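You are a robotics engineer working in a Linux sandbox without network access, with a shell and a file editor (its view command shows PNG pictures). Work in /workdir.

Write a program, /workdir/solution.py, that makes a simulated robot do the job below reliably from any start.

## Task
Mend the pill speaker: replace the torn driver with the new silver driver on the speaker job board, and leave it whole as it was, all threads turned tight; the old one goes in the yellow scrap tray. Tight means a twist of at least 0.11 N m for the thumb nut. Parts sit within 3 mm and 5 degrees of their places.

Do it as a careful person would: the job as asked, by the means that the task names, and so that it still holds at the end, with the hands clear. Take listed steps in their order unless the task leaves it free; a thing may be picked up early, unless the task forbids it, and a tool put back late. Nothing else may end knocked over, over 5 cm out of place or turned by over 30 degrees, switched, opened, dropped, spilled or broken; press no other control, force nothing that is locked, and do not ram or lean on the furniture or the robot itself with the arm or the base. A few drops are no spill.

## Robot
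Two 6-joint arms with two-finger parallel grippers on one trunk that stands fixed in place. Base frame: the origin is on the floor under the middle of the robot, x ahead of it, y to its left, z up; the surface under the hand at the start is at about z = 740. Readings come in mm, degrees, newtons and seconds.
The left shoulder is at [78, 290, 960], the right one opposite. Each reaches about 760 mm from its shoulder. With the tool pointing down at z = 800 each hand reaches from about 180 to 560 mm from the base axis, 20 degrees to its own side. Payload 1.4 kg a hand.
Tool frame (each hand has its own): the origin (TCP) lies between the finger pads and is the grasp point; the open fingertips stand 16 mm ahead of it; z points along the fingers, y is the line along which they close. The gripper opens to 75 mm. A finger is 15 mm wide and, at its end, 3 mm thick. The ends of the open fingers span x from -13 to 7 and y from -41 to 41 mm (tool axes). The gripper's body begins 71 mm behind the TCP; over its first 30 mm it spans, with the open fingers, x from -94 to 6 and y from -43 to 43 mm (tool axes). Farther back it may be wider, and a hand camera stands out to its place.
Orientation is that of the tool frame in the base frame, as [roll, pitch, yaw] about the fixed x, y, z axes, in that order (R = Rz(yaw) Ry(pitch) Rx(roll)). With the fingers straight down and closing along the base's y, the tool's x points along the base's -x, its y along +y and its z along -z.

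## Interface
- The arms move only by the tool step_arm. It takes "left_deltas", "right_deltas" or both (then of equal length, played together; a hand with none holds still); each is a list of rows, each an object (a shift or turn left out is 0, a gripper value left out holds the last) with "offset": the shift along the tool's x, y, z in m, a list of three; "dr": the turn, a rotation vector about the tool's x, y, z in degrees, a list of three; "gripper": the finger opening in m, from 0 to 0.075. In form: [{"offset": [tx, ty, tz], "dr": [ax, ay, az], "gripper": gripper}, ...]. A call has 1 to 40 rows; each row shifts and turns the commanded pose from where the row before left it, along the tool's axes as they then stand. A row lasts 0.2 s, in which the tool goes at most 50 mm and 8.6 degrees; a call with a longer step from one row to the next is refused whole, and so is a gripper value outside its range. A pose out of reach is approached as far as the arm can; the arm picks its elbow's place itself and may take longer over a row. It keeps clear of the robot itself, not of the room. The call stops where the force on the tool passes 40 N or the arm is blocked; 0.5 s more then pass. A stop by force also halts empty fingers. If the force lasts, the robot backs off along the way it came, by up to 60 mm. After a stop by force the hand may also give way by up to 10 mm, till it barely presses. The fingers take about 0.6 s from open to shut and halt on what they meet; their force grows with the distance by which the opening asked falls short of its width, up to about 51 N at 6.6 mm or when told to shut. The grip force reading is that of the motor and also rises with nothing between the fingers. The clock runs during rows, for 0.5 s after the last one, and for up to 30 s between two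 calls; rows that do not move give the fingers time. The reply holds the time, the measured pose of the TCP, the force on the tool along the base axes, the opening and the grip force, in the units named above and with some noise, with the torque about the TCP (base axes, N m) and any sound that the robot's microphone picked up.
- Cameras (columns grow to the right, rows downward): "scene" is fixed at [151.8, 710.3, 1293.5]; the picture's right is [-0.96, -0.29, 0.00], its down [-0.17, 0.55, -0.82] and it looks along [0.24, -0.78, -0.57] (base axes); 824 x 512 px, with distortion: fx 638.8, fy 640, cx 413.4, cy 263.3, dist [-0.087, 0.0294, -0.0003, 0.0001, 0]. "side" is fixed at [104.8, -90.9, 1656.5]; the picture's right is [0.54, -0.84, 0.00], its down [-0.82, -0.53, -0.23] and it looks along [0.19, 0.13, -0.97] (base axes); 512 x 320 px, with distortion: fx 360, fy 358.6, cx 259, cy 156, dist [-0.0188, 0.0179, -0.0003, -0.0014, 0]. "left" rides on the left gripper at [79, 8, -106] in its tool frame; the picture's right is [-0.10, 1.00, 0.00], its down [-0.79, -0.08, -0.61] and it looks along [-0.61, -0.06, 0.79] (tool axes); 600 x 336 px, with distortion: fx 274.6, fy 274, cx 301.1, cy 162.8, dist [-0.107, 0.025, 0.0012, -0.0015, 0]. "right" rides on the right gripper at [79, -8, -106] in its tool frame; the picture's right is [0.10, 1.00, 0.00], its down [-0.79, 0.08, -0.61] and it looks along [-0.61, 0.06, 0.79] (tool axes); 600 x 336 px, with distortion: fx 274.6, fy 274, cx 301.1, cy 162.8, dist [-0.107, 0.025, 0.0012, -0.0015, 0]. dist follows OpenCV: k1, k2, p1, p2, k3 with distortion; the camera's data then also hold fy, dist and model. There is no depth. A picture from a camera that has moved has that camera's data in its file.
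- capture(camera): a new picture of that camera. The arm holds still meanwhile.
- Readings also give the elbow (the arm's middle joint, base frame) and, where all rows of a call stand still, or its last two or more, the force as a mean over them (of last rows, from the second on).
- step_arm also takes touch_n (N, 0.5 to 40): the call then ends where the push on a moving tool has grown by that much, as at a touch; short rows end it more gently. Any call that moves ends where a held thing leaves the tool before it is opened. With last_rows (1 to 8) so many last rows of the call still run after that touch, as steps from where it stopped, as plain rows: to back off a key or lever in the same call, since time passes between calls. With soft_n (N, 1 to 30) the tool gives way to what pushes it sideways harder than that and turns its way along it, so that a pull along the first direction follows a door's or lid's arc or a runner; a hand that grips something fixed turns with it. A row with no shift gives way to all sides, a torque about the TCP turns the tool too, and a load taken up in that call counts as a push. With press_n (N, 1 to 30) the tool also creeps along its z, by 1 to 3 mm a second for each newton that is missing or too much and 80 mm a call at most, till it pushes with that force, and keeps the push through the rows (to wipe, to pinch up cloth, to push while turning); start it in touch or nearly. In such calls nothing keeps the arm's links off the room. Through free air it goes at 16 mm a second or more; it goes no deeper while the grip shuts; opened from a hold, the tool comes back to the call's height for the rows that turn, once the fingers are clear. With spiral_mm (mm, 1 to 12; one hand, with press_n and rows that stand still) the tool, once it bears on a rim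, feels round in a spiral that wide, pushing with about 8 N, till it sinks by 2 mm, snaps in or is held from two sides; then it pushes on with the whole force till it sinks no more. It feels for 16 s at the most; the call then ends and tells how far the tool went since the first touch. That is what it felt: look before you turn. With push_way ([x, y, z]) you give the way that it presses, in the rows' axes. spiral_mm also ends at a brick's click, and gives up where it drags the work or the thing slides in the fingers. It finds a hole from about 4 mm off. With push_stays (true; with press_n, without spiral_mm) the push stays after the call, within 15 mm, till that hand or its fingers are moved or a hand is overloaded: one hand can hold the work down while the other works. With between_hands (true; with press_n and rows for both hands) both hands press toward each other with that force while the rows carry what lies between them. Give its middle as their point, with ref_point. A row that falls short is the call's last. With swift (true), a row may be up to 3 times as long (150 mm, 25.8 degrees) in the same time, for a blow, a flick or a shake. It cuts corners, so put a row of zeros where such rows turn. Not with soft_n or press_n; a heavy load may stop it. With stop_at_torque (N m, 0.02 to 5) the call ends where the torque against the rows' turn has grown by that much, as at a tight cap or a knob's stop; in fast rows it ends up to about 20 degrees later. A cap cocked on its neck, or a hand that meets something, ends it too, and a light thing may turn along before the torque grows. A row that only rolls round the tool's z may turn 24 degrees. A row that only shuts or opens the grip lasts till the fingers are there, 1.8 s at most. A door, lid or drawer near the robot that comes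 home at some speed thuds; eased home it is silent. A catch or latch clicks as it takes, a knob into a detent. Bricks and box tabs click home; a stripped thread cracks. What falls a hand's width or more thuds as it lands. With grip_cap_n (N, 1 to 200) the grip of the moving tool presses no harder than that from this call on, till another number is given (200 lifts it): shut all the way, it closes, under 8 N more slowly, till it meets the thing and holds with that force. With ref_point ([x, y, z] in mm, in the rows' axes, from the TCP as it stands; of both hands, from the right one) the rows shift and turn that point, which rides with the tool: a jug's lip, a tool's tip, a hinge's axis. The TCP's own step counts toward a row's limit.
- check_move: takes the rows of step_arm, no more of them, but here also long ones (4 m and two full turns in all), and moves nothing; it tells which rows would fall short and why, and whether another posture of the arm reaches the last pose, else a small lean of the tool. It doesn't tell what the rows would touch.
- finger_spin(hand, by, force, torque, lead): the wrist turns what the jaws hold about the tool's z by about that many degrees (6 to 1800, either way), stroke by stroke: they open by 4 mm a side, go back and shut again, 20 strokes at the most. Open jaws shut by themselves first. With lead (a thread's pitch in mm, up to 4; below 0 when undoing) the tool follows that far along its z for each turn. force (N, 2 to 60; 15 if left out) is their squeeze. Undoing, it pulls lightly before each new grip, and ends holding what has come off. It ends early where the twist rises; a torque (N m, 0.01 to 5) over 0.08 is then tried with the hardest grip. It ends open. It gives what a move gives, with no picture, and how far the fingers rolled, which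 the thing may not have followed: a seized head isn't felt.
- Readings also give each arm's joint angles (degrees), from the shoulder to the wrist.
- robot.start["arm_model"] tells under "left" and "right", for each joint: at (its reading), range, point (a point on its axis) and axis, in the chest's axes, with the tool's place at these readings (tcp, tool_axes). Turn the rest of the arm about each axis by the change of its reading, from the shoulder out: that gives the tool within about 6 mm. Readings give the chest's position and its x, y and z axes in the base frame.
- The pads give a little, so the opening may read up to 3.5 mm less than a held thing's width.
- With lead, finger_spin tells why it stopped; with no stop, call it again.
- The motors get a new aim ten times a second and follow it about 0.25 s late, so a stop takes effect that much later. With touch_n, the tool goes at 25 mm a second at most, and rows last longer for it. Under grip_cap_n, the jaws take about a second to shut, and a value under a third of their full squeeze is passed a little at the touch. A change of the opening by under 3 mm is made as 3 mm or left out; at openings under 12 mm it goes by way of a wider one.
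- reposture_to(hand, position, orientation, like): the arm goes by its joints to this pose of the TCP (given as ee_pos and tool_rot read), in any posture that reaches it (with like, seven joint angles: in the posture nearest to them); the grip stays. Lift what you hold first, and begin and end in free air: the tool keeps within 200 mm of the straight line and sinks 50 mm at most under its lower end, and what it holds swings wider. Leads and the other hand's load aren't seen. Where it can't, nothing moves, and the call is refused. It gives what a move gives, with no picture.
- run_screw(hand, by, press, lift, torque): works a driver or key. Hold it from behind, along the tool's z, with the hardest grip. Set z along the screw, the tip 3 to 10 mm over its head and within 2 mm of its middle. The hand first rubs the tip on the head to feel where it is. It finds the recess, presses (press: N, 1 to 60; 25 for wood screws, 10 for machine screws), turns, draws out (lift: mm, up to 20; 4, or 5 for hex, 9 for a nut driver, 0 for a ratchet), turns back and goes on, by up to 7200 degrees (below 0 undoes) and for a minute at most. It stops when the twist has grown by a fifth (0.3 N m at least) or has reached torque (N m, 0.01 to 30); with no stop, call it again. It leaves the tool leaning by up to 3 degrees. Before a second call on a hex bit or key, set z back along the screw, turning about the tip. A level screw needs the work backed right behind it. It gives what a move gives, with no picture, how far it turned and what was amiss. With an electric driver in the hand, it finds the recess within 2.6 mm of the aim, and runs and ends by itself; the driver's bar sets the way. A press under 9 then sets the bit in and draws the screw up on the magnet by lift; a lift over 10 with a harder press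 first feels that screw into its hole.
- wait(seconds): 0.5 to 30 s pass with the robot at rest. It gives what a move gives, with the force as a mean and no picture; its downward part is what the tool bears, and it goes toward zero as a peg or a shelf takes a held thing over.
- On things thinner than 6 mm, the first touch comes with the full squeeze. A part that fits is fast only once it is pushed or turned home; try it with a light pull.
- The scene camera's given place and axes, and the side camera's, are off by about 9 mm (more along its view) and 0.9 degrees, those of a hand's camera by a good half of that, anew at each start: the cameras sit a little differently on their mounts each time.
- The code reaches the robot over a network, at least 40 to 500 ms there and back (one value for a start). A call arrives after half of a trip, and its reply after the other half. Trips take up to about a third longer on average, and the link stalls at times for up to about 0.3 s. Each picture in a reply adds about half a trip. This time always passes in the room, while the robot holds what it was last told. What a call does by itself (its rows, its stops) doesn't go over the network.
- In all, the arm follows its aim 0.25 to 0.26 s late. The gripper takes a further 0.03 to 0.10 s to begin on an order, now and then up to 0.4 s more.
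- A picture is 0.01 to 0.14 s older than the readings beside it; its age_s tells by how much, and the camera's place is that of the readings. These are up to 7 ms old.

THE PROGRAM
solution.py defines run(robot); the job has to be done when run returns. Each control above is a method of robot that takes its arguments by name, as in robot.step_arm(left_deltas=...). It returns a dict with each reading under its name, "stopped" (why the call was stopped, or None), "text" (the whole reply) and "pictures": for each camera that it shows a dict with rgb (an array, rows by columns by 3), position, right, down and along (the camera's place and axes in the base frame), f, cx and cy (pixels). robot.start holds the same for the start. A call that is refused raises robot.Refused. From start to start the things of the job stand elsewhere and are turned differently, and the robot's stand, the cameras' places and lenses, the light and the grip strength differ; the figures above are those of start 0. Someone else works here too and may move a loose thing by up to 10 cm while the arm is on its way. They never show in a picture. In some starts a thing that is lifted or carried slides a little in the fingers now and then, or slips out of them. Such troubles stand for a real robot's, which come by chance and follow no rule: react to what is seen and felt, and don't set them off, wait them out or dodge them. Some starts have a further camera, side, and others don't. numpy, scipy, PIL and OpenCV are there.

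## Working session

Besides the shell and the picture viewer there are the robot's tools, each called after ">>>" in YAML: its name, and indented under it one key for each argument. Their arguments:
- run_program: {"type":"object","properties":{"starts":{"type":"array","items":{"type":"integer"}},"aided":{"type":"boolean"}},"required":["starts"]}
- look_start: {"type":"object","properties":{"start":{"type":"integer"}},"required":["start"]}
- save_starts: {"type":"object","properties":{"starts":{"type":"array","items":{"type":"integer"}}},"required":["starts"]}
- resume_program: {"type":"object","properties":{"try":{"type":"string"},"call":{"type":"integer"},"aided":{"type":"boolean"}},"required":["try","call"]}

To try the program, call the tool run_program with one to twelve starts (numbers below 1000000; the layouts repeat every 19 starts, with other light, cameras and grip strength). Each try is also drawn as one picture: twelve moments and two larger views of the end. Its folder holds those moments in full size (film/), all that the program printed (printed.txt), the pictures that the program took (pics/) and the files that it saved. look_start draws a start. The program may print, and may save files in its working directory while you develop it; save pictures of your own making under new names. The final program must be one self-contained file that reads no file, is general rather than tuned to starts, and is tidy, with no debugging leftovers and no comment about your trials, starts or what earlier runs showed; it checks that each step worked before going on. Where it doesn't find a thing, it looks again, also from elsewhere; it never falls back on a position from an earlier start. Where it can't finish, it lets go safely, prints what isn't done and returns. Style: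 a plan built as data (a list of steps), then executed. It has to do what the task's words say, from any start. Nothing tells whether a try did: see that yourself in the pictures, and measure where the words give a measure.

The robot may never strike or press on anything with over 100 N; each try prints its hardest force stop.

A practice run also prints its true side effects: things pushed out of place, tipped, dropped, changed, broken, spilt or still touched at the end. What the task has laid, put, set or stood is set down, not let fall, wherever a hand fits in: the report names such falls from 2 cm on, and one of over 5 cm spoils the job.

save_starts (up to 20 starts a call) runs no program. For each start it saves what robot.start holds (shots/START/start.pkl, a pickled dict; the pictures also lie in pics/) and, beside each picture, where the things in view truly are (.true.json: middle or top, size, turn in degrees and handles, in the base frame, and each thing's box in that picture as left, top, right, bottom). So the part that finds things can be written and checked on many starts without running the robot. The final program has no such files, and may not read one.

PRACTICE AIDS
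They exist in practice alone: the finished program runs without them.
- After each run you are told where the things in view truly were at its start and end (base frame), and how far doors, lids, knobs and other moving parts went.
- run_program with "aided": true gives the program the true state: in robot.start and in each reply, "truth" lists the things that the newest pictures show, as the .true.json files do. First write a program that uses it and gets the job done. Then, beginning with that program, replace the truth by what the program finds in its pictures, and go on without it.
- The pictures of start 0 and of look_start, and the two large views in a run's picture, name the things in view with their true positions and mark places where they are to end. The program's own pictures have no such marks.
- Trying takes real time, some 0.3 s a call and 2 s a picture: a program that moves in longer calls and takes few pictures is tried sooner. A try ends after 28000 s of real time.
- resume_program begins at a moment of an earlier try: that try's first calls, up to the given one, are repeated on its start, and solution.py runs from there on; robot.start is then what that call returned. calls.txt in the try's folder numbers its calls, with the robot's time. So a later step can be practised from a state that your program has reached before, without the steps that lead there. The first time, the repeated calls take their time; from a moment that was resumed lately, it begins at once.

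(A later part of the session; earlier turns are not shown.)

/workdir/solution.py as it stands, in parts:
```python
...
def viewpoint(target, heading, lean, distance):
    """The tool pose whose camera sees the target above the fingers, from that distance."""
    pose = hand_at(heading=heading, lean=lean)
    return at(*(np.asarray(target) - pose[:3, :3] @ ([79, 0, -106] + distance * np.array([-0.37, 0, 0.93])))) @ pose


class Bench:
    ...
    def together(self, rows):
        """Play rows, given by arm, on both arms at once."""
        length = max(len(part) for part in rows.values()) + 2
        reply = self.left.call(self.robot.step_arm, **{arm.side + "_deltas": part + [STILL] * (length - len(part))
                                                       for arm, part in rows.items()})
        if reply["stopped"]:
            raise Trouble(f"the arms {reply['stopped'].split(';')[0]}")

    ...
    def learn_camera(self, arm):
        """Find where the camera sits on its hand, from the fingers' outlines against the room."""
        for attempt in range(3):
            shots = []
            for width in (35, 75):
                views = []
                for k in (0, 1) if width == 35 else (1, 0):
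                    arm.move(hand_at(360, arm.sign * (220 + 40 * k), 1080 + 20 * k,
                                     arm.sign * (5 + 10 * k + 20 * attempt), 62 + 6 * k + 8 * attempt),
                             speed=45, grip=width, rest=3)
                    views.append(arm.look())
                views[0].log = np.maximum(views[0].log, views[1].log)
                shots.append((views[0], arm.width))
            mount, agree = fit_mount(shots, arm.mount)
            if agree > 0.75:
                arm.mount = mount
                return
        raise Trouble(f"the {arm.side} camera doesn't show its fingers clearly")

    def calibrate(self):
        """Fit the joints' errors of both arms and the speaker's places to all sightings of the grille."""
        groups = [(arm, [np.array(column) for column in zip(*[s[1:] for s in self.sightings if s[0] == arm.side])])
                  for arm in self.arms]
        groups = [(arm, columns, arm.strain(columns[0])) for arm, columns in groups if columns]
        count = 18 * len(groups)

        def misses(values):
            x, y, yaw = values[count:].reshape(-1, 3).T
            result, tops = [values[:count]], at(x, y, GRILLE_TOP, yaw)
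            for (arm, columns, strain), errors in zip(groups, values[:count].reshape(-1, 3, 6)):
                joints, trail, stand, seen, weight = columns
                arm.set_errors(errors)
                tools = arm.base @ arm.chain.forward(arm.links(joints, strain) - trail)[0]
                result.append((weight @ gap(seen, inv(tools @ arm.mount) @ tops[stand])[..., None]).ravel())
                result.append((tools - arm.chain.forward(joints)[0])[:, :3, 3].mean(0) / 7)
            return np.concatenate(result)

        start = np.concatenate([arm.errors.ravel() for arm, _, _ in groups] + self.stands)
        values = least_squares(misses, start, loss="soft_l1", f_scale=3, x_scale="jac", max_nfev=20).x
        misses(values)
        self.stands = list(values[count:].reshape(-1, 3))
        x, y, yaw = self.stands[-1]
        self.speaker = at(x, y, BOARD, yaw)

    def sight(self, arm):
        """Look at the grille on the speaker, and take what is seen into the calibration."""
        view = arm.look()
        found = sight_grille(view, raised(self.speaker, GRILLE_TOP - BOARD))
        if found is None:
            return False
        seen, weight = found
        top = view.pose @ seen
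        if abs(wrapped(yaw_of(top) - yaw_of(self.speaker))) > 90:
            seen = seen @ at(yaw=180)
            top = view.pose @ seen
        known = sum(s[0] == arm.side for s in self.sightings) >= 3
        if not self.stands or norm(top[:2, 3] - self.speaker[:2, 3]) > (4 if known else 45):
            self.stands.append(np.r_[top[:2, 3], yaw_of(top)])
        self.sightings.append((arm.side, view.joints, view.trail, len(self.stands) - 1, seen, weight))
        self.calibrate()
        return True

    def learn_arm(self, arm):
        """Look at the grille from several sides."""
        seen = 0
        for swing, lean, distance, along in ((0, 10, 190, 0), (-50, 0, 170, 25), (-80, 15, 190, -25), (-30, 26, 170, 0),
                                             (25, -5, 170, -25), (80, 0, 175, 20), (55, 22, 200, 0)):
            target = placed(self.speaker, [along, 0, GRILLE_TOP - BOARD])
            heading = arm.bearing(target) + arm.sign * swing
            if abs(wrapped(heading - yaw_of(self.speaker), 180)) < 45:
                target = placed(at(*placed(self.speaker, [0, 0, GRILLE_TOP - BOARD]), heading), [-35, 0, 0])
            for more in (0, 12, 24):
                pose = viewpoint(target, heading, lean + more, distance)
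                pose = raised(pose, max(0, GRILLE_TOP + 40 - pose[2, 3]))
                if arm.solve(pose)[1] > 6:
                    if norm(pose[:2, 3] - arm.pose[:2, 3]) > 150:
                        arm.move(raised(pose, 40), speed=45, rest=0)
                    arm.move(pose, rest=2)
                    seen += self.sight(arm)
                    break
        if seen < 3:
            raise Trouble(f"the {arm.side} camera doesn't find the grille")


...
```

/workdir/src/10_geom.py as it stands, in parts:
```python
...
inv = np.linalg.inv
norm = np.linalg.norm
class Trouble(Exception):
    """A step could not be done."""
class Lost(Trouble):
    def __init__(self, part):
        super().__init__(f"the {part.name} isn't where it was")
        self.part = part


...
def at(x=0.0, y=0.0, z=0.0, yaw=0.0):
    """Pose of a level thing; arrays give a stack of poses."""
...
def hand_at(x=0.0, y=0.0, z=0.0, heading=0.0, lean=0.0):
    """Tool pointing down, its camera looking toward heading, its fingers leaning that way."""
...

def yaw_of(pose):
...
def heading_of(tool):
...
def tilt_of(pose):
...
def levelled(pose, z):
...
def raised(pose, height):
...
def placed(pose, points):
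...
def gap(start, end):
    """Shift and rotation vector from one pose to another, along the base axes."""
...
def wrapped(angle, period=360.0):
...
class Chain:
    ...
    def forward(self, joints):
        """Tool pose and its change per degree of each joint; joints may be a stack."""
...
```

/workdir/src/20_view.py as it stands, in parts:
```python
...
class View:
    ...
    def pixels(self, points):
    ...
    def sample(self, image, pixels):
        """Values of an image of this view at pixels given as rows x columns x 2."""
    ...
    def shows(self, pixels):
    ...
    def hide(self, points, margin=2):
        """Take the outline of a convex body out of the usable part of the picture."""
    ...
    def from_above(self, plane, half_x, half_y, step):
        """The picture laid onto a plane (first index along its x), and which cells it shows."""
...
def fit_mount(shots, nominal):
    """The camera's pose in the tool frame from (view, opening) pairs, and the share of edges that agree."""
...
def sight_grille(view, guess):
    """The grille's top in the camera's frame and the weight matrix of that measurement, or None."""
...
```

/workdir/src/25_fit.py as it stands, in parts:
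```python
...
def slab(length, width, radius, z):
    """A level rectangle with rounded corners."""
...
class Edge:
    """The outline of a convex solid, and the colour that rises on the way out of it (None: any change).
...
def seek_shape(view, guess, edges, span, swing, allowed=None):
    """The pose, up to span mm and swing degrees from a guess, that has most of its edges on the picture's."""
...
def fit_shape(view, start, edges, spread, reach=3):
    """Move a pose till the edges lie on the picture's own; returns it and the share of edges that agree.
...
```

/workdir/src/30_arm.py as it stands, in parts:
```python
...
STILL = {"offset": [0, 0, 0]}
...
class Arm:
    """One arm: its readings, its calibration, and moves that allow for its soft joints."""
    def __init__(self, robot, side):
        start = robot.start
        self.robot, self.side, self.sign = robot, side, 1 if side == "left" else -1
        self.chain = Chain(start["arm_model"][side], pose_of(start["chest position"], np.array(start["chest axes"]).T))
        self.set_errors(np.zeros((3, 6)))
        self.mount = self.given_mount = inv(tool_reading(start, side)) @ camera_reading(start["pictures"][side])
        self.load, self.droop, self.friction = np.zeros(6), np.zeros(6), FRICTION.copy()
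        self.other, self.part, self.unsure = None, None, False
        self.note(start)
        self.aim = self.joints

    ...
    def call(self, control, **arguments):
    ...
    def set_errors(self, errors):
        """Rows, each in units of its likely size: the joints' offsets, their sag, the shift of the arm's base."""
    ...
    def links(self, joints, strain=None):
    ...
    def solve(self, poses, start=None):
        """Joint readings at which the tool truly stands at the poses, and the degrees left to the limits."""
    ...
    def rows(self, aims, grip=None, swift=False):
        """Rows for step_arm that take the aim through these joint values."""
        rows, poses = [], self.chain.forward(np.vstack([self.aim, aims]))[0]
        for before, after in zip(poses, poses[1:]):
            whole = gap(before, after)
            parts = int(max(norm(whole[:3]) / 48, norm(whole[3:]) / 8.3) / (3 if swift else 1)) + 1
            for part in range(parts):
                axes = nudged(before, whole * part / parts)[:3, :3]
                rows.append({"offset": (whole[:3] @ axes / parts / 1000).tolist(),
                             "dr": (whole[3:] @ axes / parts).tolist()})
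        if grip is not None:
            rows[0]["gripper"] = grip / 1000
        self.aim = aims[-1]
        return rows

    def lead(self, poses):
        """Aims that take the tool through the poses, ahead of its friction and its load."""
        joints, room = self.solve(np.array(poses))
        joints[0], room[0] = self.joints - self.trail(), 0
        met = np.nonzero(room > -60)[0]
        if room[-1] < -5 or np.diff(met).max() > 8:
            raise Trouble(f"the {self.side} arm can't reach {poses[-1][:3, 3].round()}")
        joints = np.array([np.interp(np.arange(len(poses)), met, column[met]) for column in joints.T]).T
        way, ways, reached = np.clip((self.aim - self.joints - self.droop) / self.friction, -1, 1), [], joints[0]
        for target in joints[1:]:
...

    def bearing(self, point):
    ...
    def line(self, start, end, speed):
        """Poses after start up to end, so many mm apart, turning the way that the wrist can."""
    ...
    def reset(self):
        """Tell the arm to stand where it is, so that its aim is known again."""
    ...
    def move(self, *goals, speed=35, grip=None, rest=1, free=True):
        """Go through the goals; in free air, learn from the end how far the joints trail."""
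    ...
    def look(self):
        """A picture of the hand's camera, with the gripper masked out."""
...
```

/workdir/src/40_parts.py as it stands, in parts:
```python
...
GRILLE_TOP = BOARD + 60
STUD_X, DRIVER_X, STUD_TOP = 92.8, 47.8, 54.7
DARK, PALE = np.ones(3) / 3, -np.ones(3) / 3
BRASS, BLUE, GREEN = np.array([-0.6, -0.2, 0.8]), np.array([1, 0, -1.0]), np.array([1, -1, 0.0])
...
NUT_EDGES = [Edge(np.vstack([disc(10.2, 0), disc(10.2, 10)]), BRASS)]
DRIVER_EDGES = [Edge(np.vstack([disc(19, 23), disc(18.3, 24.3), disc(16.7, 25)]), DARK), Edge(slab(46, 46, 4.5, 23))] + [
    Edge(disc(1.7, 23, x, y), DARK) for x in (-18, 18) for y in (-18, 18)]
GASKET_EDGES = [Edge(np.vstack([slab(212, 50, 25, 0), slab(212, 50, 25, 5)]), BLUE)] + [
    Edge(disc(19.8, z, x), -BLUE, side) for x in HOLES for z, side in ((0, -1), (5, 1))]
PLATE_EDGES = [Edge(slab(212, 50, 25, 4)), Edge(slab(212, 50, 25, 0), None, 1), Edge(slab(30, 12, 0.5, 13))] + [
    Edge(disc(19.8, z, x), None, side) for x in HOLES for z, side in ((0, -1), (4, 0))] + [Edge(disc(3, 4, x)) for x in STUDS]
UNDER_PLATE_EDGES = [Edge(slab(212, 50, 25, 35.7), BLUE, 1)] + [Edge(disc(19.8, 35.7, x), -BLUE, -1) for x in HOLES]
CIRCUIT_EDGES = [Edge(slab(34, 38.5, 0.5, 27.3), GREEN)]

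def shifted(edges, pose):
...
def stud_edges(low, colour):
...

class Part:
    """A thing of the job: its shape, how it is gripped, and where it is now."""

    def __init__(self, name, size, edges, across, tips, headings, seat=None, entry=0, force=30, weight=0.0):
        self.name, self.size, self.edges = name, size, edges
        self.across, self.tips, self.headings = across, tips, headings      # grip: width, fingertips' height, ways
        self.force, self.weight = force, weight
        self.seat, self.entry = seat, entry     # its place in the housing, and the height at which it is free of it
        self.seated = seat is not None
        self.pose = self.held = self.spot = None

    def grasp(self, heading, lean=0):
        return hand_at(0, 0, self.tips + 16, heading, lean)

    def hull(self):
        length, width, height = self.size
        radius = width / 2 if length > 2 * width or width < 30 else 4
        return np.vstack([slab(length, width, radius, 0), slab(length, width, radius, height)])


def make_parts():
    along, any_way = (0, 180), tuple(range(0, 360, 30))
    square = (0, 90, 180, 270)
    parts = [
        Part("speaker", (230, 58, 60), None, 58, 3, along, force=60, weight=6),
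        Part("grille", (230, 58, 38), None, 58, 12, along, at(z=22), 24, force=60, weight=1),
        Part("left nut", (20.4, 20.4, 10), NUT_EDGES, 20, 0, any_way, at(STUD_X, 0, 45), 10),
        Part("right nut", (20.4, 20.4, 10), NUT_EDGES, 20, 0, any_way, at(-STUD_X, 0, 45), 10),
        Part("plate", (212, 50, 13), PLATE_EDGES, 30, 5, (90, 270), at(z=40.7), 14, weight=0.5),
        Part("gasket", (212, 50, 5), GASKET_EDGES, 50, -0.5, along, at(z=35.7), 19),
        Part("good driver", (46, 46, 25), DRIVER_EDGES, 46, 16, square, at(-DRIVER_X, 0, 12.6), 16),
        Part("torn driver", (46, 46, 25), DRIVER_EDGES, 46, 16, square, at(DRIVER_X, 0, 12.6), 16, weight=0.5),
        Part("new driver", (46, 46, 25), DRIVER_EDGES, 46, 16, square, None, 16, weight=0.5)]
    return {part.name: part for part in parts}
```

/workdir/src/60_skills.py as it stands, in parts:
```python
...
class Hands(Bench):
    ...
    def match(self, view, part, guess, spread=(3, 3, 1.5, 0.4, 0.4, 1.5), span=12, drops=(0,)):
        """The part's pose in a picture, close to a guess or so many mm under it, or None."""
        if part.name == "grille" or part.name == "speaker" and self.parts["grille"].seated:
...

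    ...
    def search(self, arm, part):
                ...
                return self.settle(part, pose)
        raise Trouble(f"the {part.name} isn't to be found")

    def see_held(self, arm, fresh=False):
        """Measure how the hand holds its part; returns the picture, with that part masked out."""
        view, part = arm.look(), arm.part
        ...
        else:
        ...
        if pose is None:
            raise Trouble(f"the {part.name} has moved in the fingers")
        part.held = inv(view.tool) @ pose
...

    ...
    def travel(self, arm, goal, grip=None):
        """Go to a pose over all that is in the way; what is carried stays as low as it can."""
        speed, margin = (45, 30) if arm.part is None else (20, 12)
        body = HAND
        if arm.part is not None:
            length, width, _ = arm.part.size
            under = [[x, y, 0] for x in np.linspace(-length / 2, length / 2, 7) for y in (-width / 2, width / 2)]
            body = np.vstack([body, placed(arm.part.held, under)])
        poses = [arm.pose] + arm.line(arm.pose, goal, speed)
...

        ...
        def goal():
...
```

```bash
cd /workdir && python - <<'EOF'
s=open('src/30_arm.py').read()
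s=s.replace('''        joints[0], room[0] = self.joints - self.trail(), 0
''','''        if room[0] < -60:
            joints[0], room[0] = self.joints, 0
''')
s=s.replace("self.other, self.part, self.unsure = None, None, False","self.other = self.part = None\n        self.unsure = self.learned = self.parked = False")
s=s.replace('''        self.aim = aims[-1]
        return rows''','''        self.aim, self.parked = aims[-1], False
        return rows''')
open('src/30_arm.py','w').write(s)

s=open('src/40_parts.py').read()
s=s[:s.index('class Part:')]
s=s.replace('''CIRCUIT_EDGES =''','''TRAY_EDGES = [Edge(np.vstack([slab(100, 85, 8, 0), slab(100, 85, 8, 20)]), BRASS)]
CIRCUIT_EDGES =''')
s+='''class Part:
    """A thing of the job: its shape, how it is gripped, and where it is now."""

    def __init__(self, name, size, edges=None, across=0, tips=0, headings=(), back=0, force=30, weight=0.0,
                 seat=None, entry=0):
        self.name, self.size, self.edges, self.weight = name, size, edges, weight
        self.across, self.force = across, force     # the width that the fingers grip, and how hard
        self.tips, self.headings, self.back = tips, headings, back      # where the fingertips go, and which ways round
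        self.seat, self.entry = seat, entry         # its place in the housing, and the height at which it is free of it
        self.seated = seat is not None
        self.pose = self.held = self.spot = None    # when loose; in the tool frame when held; the spot kept for it
        self.long, self.round = size[0] > 2 * size[1], size[0] < 30
        self.opening, self.turned = min(75, across + 22), 0

    def grasp(self, heading, lean=0):
        return at(yaw=heading) @ hand_at(-self.back, 0, self.tips + 4 + lean / 12, 0, lean) @ at(z=-12)

    def hull(self):
        length, width, height = self.size
        radius = width / 2 if self.long or self.round else 4
        return np.vstack([slab(length, width, radius, 0), slab(length, width, radius, height)])

    def spine(self):
        """Points and a radius, whose circles cover the ground that the part takes."""
        length, width, _ = self.size
        along = np.linspace(-1, 1, 7) * (length - width) / 2 if self.long else [0]
        return np.outer(along, [1, 0, 0]), width / 2 if self.long or self.round else 0.65 * width


def make_parts():
    along, across, square = (0, 180), (90, 270), (0, 90, 180, 270)
    nut = dict(size=(20.4, 20.4, 10), edges=NUT_EDGES, across=20, headings=square, entry=10)
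    driver = dict(size=(46, 46, 25), edges=DRIVER_EDGES, across=46, tips=16, headings=square, weight=0.5, entry=16)
    parts = [
        Part("speaker", (230, 58, 60), None, 58, 3, along, force=60, weight=6),
        Part("grille", (230, 58, 38), None, 58, 12, along, back=20, force=60, weight=1, seat=at(z=22), entry=24),
        Part("first nut", seat=at(STUD_X, 0, 45), **nut),
        Part("second nut", seat=at(-STUD_X, 0, 45), **nut),
        Part("plate", (212, 50, 13), PLATE_EDGES, 30, 5, across, weight=0.5, seat=at(z=40.7), entry=14),
        Part("gasket", (212, 50, 5), GASKET_EDGES, 50, -0.5, along, seat=at(z=35.7), entry=19),
        Part("good driver", seat=at(-DRIVER_X, 0, 12.6), **driver),
        Part("torn driver", seat=at(DRIVER_X, 0, 12.6), **driver),
        Part("new driver", **driver),
        Part("tray", (100, 85, 20), TRAY_EDGES)]
    return {part.name: part for part in parts}
'''
open('src/40_parts.py','w').write(s)
EOF
cat > src/50_bench.py <<'EOF'


# ---------------------------------------------------------------- the bench, and moving over it

SHELF_X, SHELF_TOP = 182, 846       # the robot's own base plate stands out over the bench
HOME = (270, 320, 960)
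EASY = 20                           # so many mm or joint degrees to spare are enough


def placed_all(poses, points):
    return points @ np.swapaxes(poses[..., :3, :3], -1, -2) + poses[..., None, :3, 3]


def hand_points(opening):
    """The corners of the fingers, the gripper's body, its camera and the wrist, in the tool frame."""
    finger = np.array([[6, 3, 16], [-6, 3, 16], [5, 8, -12], [-25, 7, -6], [-49, 12, -32], [5, 22, -47]])
    side = np.vstack([finger + [0, opening / 2, 0], [[-94, 43, -71], [6, 55, -71], [100, 22, -95], [-44, 40, -190]]])
    return np.vstack([side, side * [1, -1, 1], [[0, 0, 16], [-49, 0, -32]]])


def beside(points, block):
    """How far points are from a block (pose, half length and width, top), seen from above."""
    pose, half, _ = block
    return norm((abs((points[..., :2] - pose[:2, 3]) @ pose[:2, :2]) - half).clip(0), axis=-1)


class Bench:
    """The two arms, and what is known of the things before them."""

    def __init__(self, robot):
        self.robot = robot
        self.left, self.right = self.arms = Arm(robot, "left"), Arm(robot, "right")
        self.left.other, self.right.other = self.right, self.left
        self.parts, self.clutter = make_parts(), []
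        self.speaker, self.grille, self.tray = (self.parts[name] for name in ("speaker", "grille", "tray"))
        self.board = self.worker = self.origin = None
        self.sightings, self.stands = [], []

    def where(self, part):
        if part.held is not None:
            return next(arm for arm in self.arms if arm.part is part).pose @ part.held
        return self.where(self.speaker) @ part.seat if part.seated else part.pose

    def loose(self):
        return [part for part in self.parts.values() if not part.seated and part.held is None and part.pose is not None]

    def housed(self, part):
        """Whether a part is in or on the housing."""
        spot = placed(inv(self.speaker.pose), self.where(part)[:3, 3])
        return part is not self.speaker and abs(spot[0]) < 115 and abs(spot[1]) < 29

    def blocks(self, *skip, kept=False):
        """What stands on and round the board; with kept, also the spots kept for parts."""
        things = [(part, part.pose) for part in self.loose()]
        if kept:
            things += [(part, part.spot) for part in self.parts.values() if part.spot is not None]
        return [(at(), (SHELF_X, 600), SHELF_TOP)] + self.clutter + [
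            (pose, np.array(part.size[:2]) / 2, pose[2, 3] + part.size[2]) for part, pose in things if part not in skip]

    @staticmethod
    def room(points, blocks):
        """The least clearance of each set of points; being above a block counts threefold."""
        return np.min([np.maximum(beside(points, block), 3 * (points[..., 2] - block[2])).min(-1)
                       for block in blocks], 0)

    def reach(self, arm, tools, blocks, opening=75, hover=0):
        """What a hand has to spare at each tool pose: in its joints, round it, and for its camera's sight."""
        other = (at(HOME[0], -arm.sign * HOME[1]), (110, 80), 2000)
        ease = np.minimum(EASY, 2 * (placed_all(tools, arm.given_mount[None, :3, 3])[:, 0, 0] - SHELF_X))
        ease[abs(wrapped(heading_of(tools) - arm.bearing(tools[:, :3, 3]))) > 125] = -90
        for measure in (lambda poses: self.room(placed_all(poses, hand_points(opening)), blocks + [other]),
                        lambda poses: arm.solve(poses)[1], lambda poses: arm.solve(raised(poses, hover))[1] + 6):
            good = ease >= 0
            if good.any():
                ease[good] = np.minimum(ease[good], measure(tools[good]))
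        return np.where(ease > 0, ease, -90)

    def travel(self, arm, goal, grip=None):
        """Go to a pose over all that is in the way; what is carried stays as low as it can."""
        if not arm.other.parked and arm.other.part is None and norm(arm.other.pose[:2, 3] - goal[:2, 3]) < 330:
            self.park(arm.other)
        self.cross(arm, goal, grip)

    def cross(self, arm, goal, grip=None):
        part, body = arm.part, hand_points(75)
        speed, margin = (45, 30) if part is None else (20, 12)
        if part is not None:
            length, width, _ = part.size
            under = [[x, y, 0] for x in np.linspace(-length / 2, length / 2, 7) for y in (-width / 2, width / 2)]
            body = np.vstack([body, placed(part.held, under)])
        poses = np.array([arm.pose] + arm.line(arm.pose, goal, speed))
        points = placed_all(poses, body)
        floor = np.full(points.shape[:2], BOARD + (-4 if part is self.speaker else 18))
        for block in self.blocks():
            floor = np.where(beside(points, block) < 20, np.maximum(floor, block[2]), floor)
        lifts = ndi.maximum_filter1d((floor + margin - points[..., 2]).max(1).clip(0), 3)
        arm.move(*raised(poses, lifts), goal, speed=speed * 1.2, grip=grip)
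        if arm.unsure:
            arm.reset()
            arm.move(goal, speed=speed)

    def park(self, arm):
        if not arm.parked:
            self.cross(arm, hand_at(HOME[0], arm.sign * HOME[1], HOME[2]))
            arm.parked = True

    def together(self, rows):
        """Play rows, given by arm, on both arms at once."""
        length = max(len(part) for part in rows.values()) + 2
        reply = self.left.call(self.robot.step_arm, **{arm.side + "_deltas": part + [STILL] * (length - len(part))
                                                       for arm, part in rows.items()})
        if reply["stopped"]:
            raise Trouble(f"the arms {reply['stopped'].split(';')[0]}")
EOF
python - <<'EOF'
s=open('/workdir/src/50_bench.py').read()
s=s.replace('''        """Go to a pose over all that is in the way; what is carried stays as low as it can."""
        if not arm.other.parked and arm.other.part is None and norm(arm.other.pose[:2, 3] - goal[:2, 3]) < 330:
            self.park(arm.other)
        self.cross(arm, goal, grip)

    def cross(self, arm, goal, grip=None):
''','''        """Take a hand to a pose, with the other one out of the way."""
        if arm.other.part is None:
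            self.park(arm.other)
        self.cross(arm, goal, grip)

    def cross(self, arm, goal, grip=None):
        """Go to a pose over all that is in the way; what is carried stays as low as it can."""
''')
open('/workdir/src/50_bench.py','w').write(s)
EOF
cat > src/52_eyes.py <<'EOF'


# ---------------------------------------------------------------- looking

OVERVIEWS = ((265, 300, 0, -5), (370, 300, 0, 0), (360, 130, 0, 5), (265, 110, 0, -5), (290, 30, -50, 15))


def viewpoint(target, heading, lean, distance):
    """The tool pose whose camera sees the target above the fingers, from that distance."""
    pose = hand_at(heading=heading, lean=lean)
    return at(*(np.asarray(target) - pose[:3, :3] @ ([79, 0, -106] + distance * np.array([-0.37, 0, 0.93])))) @ pose


def dark_patches(colours):
    grey = np.nan_to_num(colours[..., 0], nan=-1)
    return (ndi.grey_closing(grey, 45) - grey > 0.3) & (abs(colours[..., 1]) < 0.2) & (abs(colours[..., 2]) < 0.06)


class Eyes(Bench):
    """Calibration, and finding things in the pictures of the hands' cameras."""

    def learn_camera(self, arm):
        """Find where the camera sits on its hand, from the fingers' outlines against the room."""
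        for attempt in range(3):
            shots = []
            for width in (35, 75):
                views = []
                for k in (0, 1) if width == 35 else (1, 0):
                    arm.move(hand_at(360, arm.sign * (220 + 40 * k), 1080 + 20 * k,
                                     arm.sign * (5 + 10 * k - 20 * attempt), 62 + 6 * k + 8 * attempt),
                             speed=45, grip=width, rest=3)
                    views.append(arm.look())
                views[0].log = np.maximum(views[0].log, views[1].log)
                shots.append((views[0], arm.width))
            mount, agree = fit_mount(shots, arm.mount)
            if agree > 0.75:
                arm.mount = mount
                return
        raise Trouble(f"the {arm.side} camera doesn't show its fingers clearly")

    def calibrate(self):
        """Fit the joints' errors of both arms and the speaker's places to all sightings of the grille."""
        groups = [(arm, [np.array(column) for column in zip(*[s[1:] for s in self.sightings if s[0] == arm.side])])
                  for arm in self.arms]
        groups = [(arm, columns, arm.strain(columns[0])) for arm, columns in groups if columns]
        count = 18 * len(groups)

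        def misses(values):
            x, y, yaw = values[count:].reshape(-1, 3).T
            result, tops = [values[:count]], at(x, y, GRILLE_TOP, yaw)
            for (arm, columns, strain), errors in zip(groups, values[:count].reshape(-1, 3, 6)):
                joints, trail, stand, seen, weight = columns
                arm.set_errors(errors)
                tools = arm.base @ arm.chain.forward(arm.links(joints, strain) - trail)[0]
                result.append((weight @ gap(seen, inv(tools @ arm.mount) @ tops[stand])[..., None]).ravel())
                result.append((tools - arm.chain.forward(joints)[0])[:, :3, 3].mean(0) / 7)
            return np.concatenate(result)

        start = np.concatenate([arm.errors.ravel() for arm, _, _ in groups] + self.stands)
        values = least_squares(misses, start, loss="soft_l1", f_scale=3, x_scale="jac", max_nfev=20).x
        misses(values)
        self.stands = list(values[count:].reshape(-1, 3))
        x, y, yaw = self.stands[-1]
        self.speaker.pose = at(x, y, BOARD, yaw)

    def sight(self, arm):
        """Look at the grille on the speaker, and take what is seen into the calibration."""
        view = arm.look()
        pose = self.match(view, self.speaker, self.speaker.pose)
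        if pose is None:
            return False
        top, weight = pose @ at(z=GRILLE_TOP - BOARD), view.weight
        known = sum(s[0] == arm.side for s in self.sightings) >= 3
        if not self.stands or norm(top[:2, 3] - self.stands[-1][:2]) > (4 if known else 45):
            self.stands.append(np.r_[top[:2, 3], yaw_of(top)])
        self.sightings.append((arm.side, view.joints, view.trail, len(self.stands) - 1, inv(view.pose) @ top, weight))
        self.calibrate()
        return True

    def vantage(self, arm, target, heading, lean=0, distance=190):
        """Go where the camera sees a point, leaning more if need be; returns whether the arm could."""
        poses = np.array([viewpoint(target, heading, lean + more, distance) for more in (0, 12, 24, 36)])
        poses = raised(poses, (GRILLE_TOP + 45 - poses[:, 2, 3]).clip(0))
        good = self.reach(arm, poses, self.blocks()) > 6
        if good.any():
            self.travel(arm, poses[good.argmax()], grip=75)
        return good.any()

    def learn_arm(self, arm):
        """Look at the grille from several sides."""
        seen = 0
        for swing, lean, distance, along in ((0, 10, 190, 0), (-50, 0, 170, 25), (-80, 15, 190, -25), (-30, 26, 170, 0),
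                                             (25, -5, 170, -25), (80, 0, 175, 20), (55, 22, 200, 0)):
            top = self.speaker.pose @ at(z=GRILLE_TOP - BOARD)
            target = placed(top, [along, 0, 0])
            heading = arm.bearing(target) + arm.sign * swing
            if abs(wrapped(heading - yaw_of(top), 180)) < 45:
                target = placed(at(*top[:3, 3], heading), [-35, 0, 0])
            seen += self.vantage(arm, target, heading, lean, distance) and self.sight(arm)
        if seen < 2 or sum(s[0] == arm.side for s in self.sightings) < 3:
            raise Trouble(f"the {arm.side} camera doesn't find the grille")
        arm.learned = True

    def overview(self, arm, height=0):
        views = []
        for x, y, heading, lean in OVERVIEWS:
            self.travel(arm, hand_at(x, arm.sign * y, 955 + height, arm.sign * heading, lean), grip=75)
            views.append(arm.look())
        return views

    def nearest(self, pose, arms):
        return sorted(arms, key=lambda arm: norm(pose[:2, 3] - arm.chain.points[0, :2]))

    def find_speaker(self):
        """Find the long dark thing with the grille's holes, and calibrate the arm that is nearer to it."""
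        for scout in self.arms:
            for pose, length, _ in blobs(dark_patches(fused(self.overview(scout), 35)), 8000, 9)[:2]:
                arm, self.speaker.pose = self.nearest(pose, self.arms)[0], pose
                if length > 150 and any(self.vantage(arm, raised(pose, 60)[:3, 3], arm.bearing(pose[:3, 3]) + swing, 10, 220)
                                        and self.sight(arm) for swing in (0, 40, -40)):
                    return self.learn_arm(arm)
        raise Trouble("the speaker isn't to be found")

    def survey(self):
        """Find the board, the tray, the new driver and whatever else stands on the board."""
        views = [view for arm in self.arms if arm.learned for view in self.overview(arm)]
        new = self.parts["new driver"]
        for part in self.loose():
            if part is not self.tray:
                for view in views:
                    view.hide(placed(part.pose, part.hull()), 3)
        colours = fused(views)
        bright, warm, green = np.moveaxis(colours, -1, 0)
        found = blobs((abs(warm) < 0.2) & (abs(green) < 0.06) & (bright < 0.6), 50000, 5)
        if not found or not (600 < found[0][1] < 700 and 230 < found[0][2] < 360):
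            raise Trouble("the job board isn't to be found")
        pose, length, width = found[0]
        self.board = pose @ at(yaw=-90), np.array([width, length]) / 2
        inner = self.inside(map_points()) > 9
        self.clutter = [(self.board[0] @ at(x, y), half, BOARD + 35) for x, y, half in (
            (width / 2 + 118, 0, (100, 600)), (0, length / 2 + 118, (400, 100)), (0, -length / 2 - 118, (400, 100)))]
        yellow = ndi.binary_dilation(warm > 0.85, iterations=3)
        for pose, length, width in blobs(((abs(warm) > 0.25) | (abs(green) > 0.08)) & inner & ~yellow, 1500, 5):
            self.clutter.append((pose, (length / 2, width / 2), BOARD + 18))
        self.locate(views, self.tray, blobs((warm > 0.85) & inner, 3000))
        if new.pose is None:
            self.locate(views, new, [blob for blob in blobs(dark_patches(fused(views, 22)) & inner, 350) if blob[1] < 80])

    def inside(self, points):
        """How far points are inside the board's rim."""
        pose, half = self.board
        return (half - abs((points[..., :2] - pose[:2, 3]) @ pose[:2, :2])).min(-1)

    def locate(self, views, part, patches):
        """Find a part's shape at one of some patches of the map, in the pictures that show most of it."""
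        for guess, _, _ in patches[:4]:
            guess = levelled(guess, BOARD)
            corners = placed(guess, part.hull())
            for view in sorted(views, key=lambda view: norm(view.pose[:3, 3] - guess[:3, 3])
                               / (view.shows(view.pixels(corners)).mean() + 0.01) ** 3)[:3]:
                pose = self.match(view, part, seek_shape(view, guess, part.edges, 25, part.swing)[0])
                if pose is not None:
                    part.pose = levelled(pose, BOARD)
                    return
        raise Trouble(f"the {part.name} isn't to be found")

    def edges(self, part):
        """What shows of a part; of the open speaker, with the parts that are in it now."""
        if part is not self.speaker:
            return part.edges
        inside = {name: shifted(part.edges, part.seat) for name, part in self.parts.items() if part.seated and part.edges}
        if "plate" in inside:
            return inside["plate"] + UNDER_PLATE_EDGES + ([] if len(inside) > 4 else stud_edges(45, None))
        if "gasket" in inside:
            return inside["gasket"] + stud_edges(41, PALE)
        return sum(inside.values(), CIRCUIT_EDGES + stud_edges(37, PALE))

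    def shows_holes(self, part):
        return part is self.grille or part is self.speaker and self.grille.seated

    def match(self, view, part, guess, spread=(3, 3, 1.5, 0.4, 0.4, 1.5), span=12, drops=(0,)):
        """The part's pose in a picture, close to a guess or so many mm under it, or None."""
        if self.shows_holes(part):
            top = at(z=part.size[2])
            found = sight_grille(view, guess @ top)
            if found is None:
                return None
            pose, view.weight = view.pose @ found[0] @ inv(top), found[1]
            return pose @ at(yaw=180) if abs(wrapped(yaw_of(pose) - yaw_of(guess))) > 90 else pose
        edges = self.edges(part)
        pose, _ = max((seek_shape(view, raised(guess, -drop), edges, span, min(5, part.swing)) for drop in drops),
                      key=lambda found: found[1])
        pose, agree = fit_shape(view, pose, edges, spread, 5 if len(drops) > 1 else 3)
        return pose if agree > 0.4 else None

    def see(self, view, part):
        """Take a part's place from a picture, which must show it about where it was."""
        pose = self.match(view, part, part.pose)
        if pose is None or norm(gap(part.pose, pose)[:2]) > 20:
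            raise Trouble(f"the {part.name} isn't where it was")
        part.pose = pose

    def search(self, part):
        """Look for a part from several sides, round the place where it was last."""
        last = part.pose
        for arm in self.nearest(last, [arm for arm in self.arms if arm.learned]):
            for swing, ahead in ((0, 0), (50, -70), (-50, -70), (0, 70), (90, -40), (-90, -40)):
                heading = arm.bearing(last[:3, 3]) + swing
                target = placed(at(*last[:2, 3], BOARD + part.size[2], heading), [ahead - 25, 0, 0])
                if not self.vantage(arm, target, heading, 0, 230):
                    continue
                view, guess = arm.look(), levelled(last, BOARD)
                for other in self.parts.values():
                    alike = other.size == part.size or self.shows_holes(other) and self.shows_holes(part)
                    if alike and other is not part and not (other is self.grille and other.seated):
                        view.hide(placed(self.where(other), other.hull()), 5)
                if not self.shows_holes(part):
                    guess = seek_shape(view, guess, self.edges(part), 130, part.swing)[0]
                pose = self.match(view, part, guess)
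                if pose is not None:
                    part.pose = pose
                    return
        raise Trouble(f"the {part.name} isn't to be found")

    def see_held(self, arm, fresh=False):
        """Measure how the hand holds its part; returns the picture, with that part masked out."""
        view, part = arm.look(), arm.part
        pose, tilts = view.tool @ part.held, np.where(abs(part.held[1, :2]) > 0.7, 4, 1.2)
        if part.round:
            spread, span = ((3, 3, 0.3, 0.3, 0.3, 0), 8) if fresh else ((0.4, 0.4, 3, 0.3, 0.3, 0), 0)
        else:
            spread, span = (3, 3, 2, *tilts, 1.5), 8 if fresh else 3
        if part is not self.speaker and tilt_of(-view.tool) < 20:
            pose = self.match(view, part, pose, spread, span, (0,) if fresh else (0, -3, 3, 6, 9))
            if pose is None:
                raise Trouble(f"the {part.name} has moved in the fingers")
            part.held = inv(view.tool) @ pose
        view.hide(placed(pose, part.hull()), 4)
        return view

    def tell_drivers_apart(self):
        """The torn driver has a brown flange, the good one a silver one."""
        arm, drivers = self.worker, [self.parts["good driver"], self.parts["torn driver"]]
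        flange = np.array([[x * a, y * b, 23] for x, y in ((20, 13), (13, 20)) for a in (1, -1) for b in (1, -1)])
        middle = placed(self.speaker.pose, [0, 0, 35])
        for heading in wrapped(yaw_of(self.speaker.pose) + 90, 180) + np.array([0, 30, -30, 60, -60]):
            if self.vantage(arm, middle, heading, 0, 170):
                view = arm.look()
                self.see(view, self.speaker)
                spots = view.pixels(np.array([placed(self.where(part), flange) for part in drivers]))
                warmth = np.median(view.sample(view.log, spots) @ BLUE, axis=1)
                if view.shows(spots).all() and abs(warmth[0] - warmth[1]) > 0.1:
                    if warmth[0] > warmth[1]:
                        drivers[0].seat, drivers[1].seat = drivers[1].seat, drivers[0].seat
                    self.parts["new driver"].seat = drivers[1].seat
                    return
        raise Trouble("the torn driver can't be told from the good one")
EOF
cat > src/27_map.py <<'EOF'


# ---------------------------------------------------------------- a map of the bench

BOARD = 749.0
MAP, MAP_HALF, CELL = at(420, 70, BOARD), (240, 480), 3.0


def map_points():
    x, y = np.meshgrid(*(np.arange(-half, half + 1e-6, CELL) for half in MAP_HALF), indexing="ij")
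    return placed(MAP, np.stack([x, y, 0 * x], -1))


def fused(views, height=0):
    """Per map cell, at a height over the board: brightness, warmth and greenness beyond the board's own."""
    flats = [view.from_above(raised(MAP, height), *MAP_HALF, CELL) for view in views]
    colours = np.ma.array([np.ma.array(flat @ np.array([DARK, BLUE, [-0.5, 1, -0.5]]).T, mask=np.dstack([~shown] * 3))
                           for flat, shown in flats])
    middle = (abs(map_points()[..., :2] - [390, 70]) < [85, 220]).all(-1)
    for side in {view.arm for view in views}:
        own = [view.arm == side for view in views]
        colours[own] -= np.ma.median(colours[own][:, middle].reshape(-1, 3), axis=0)
    return np.ma.median(colours, axis=0).filled(np.nan)


def blobs(mask, least, smooth=3):
    """Rectangles round the patches of a map that cover so many square mm: pose, length, width; largest first."""
    labels, _ = ndi.label(ndi.binary_opening(mask, np.ones((smooth, smooth))))
    areas, found = np.bincount(labels.ravel())[1:] * CELL ** 2, []
    for index in np.argsort(-areas)[:(areas >= least).sum()]:
        cells = np.argwhere(labels == index + 1) * CELL - MAP_HALF
        (x, y), (length, width), yaw = cv2.minAreaRect(cells.astype(np.float32))
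        if length < width:
            length, width, yaw = width, length, yaw + 90
        found.append((MAP @ at(x, y, 0, yaw % 180), length + CELL, width + CELL))
    return found
EOF
python - <<'EOF'
s=open('/workdir/src/40_parts.py').read()
s=s.replace('''        self.opening, self.turned = min(75, across + 22), 0
''','''        self.swing = 0 if self.round else 45 if size[0] == size[1] else 90     # a wider turn shows nothing new
        self.opening, self.turned = min(75, across + 22), 0
''')
open('/workdir/src/40_parts.py','w').write(s)
EOF
```

```text
(no output)
```

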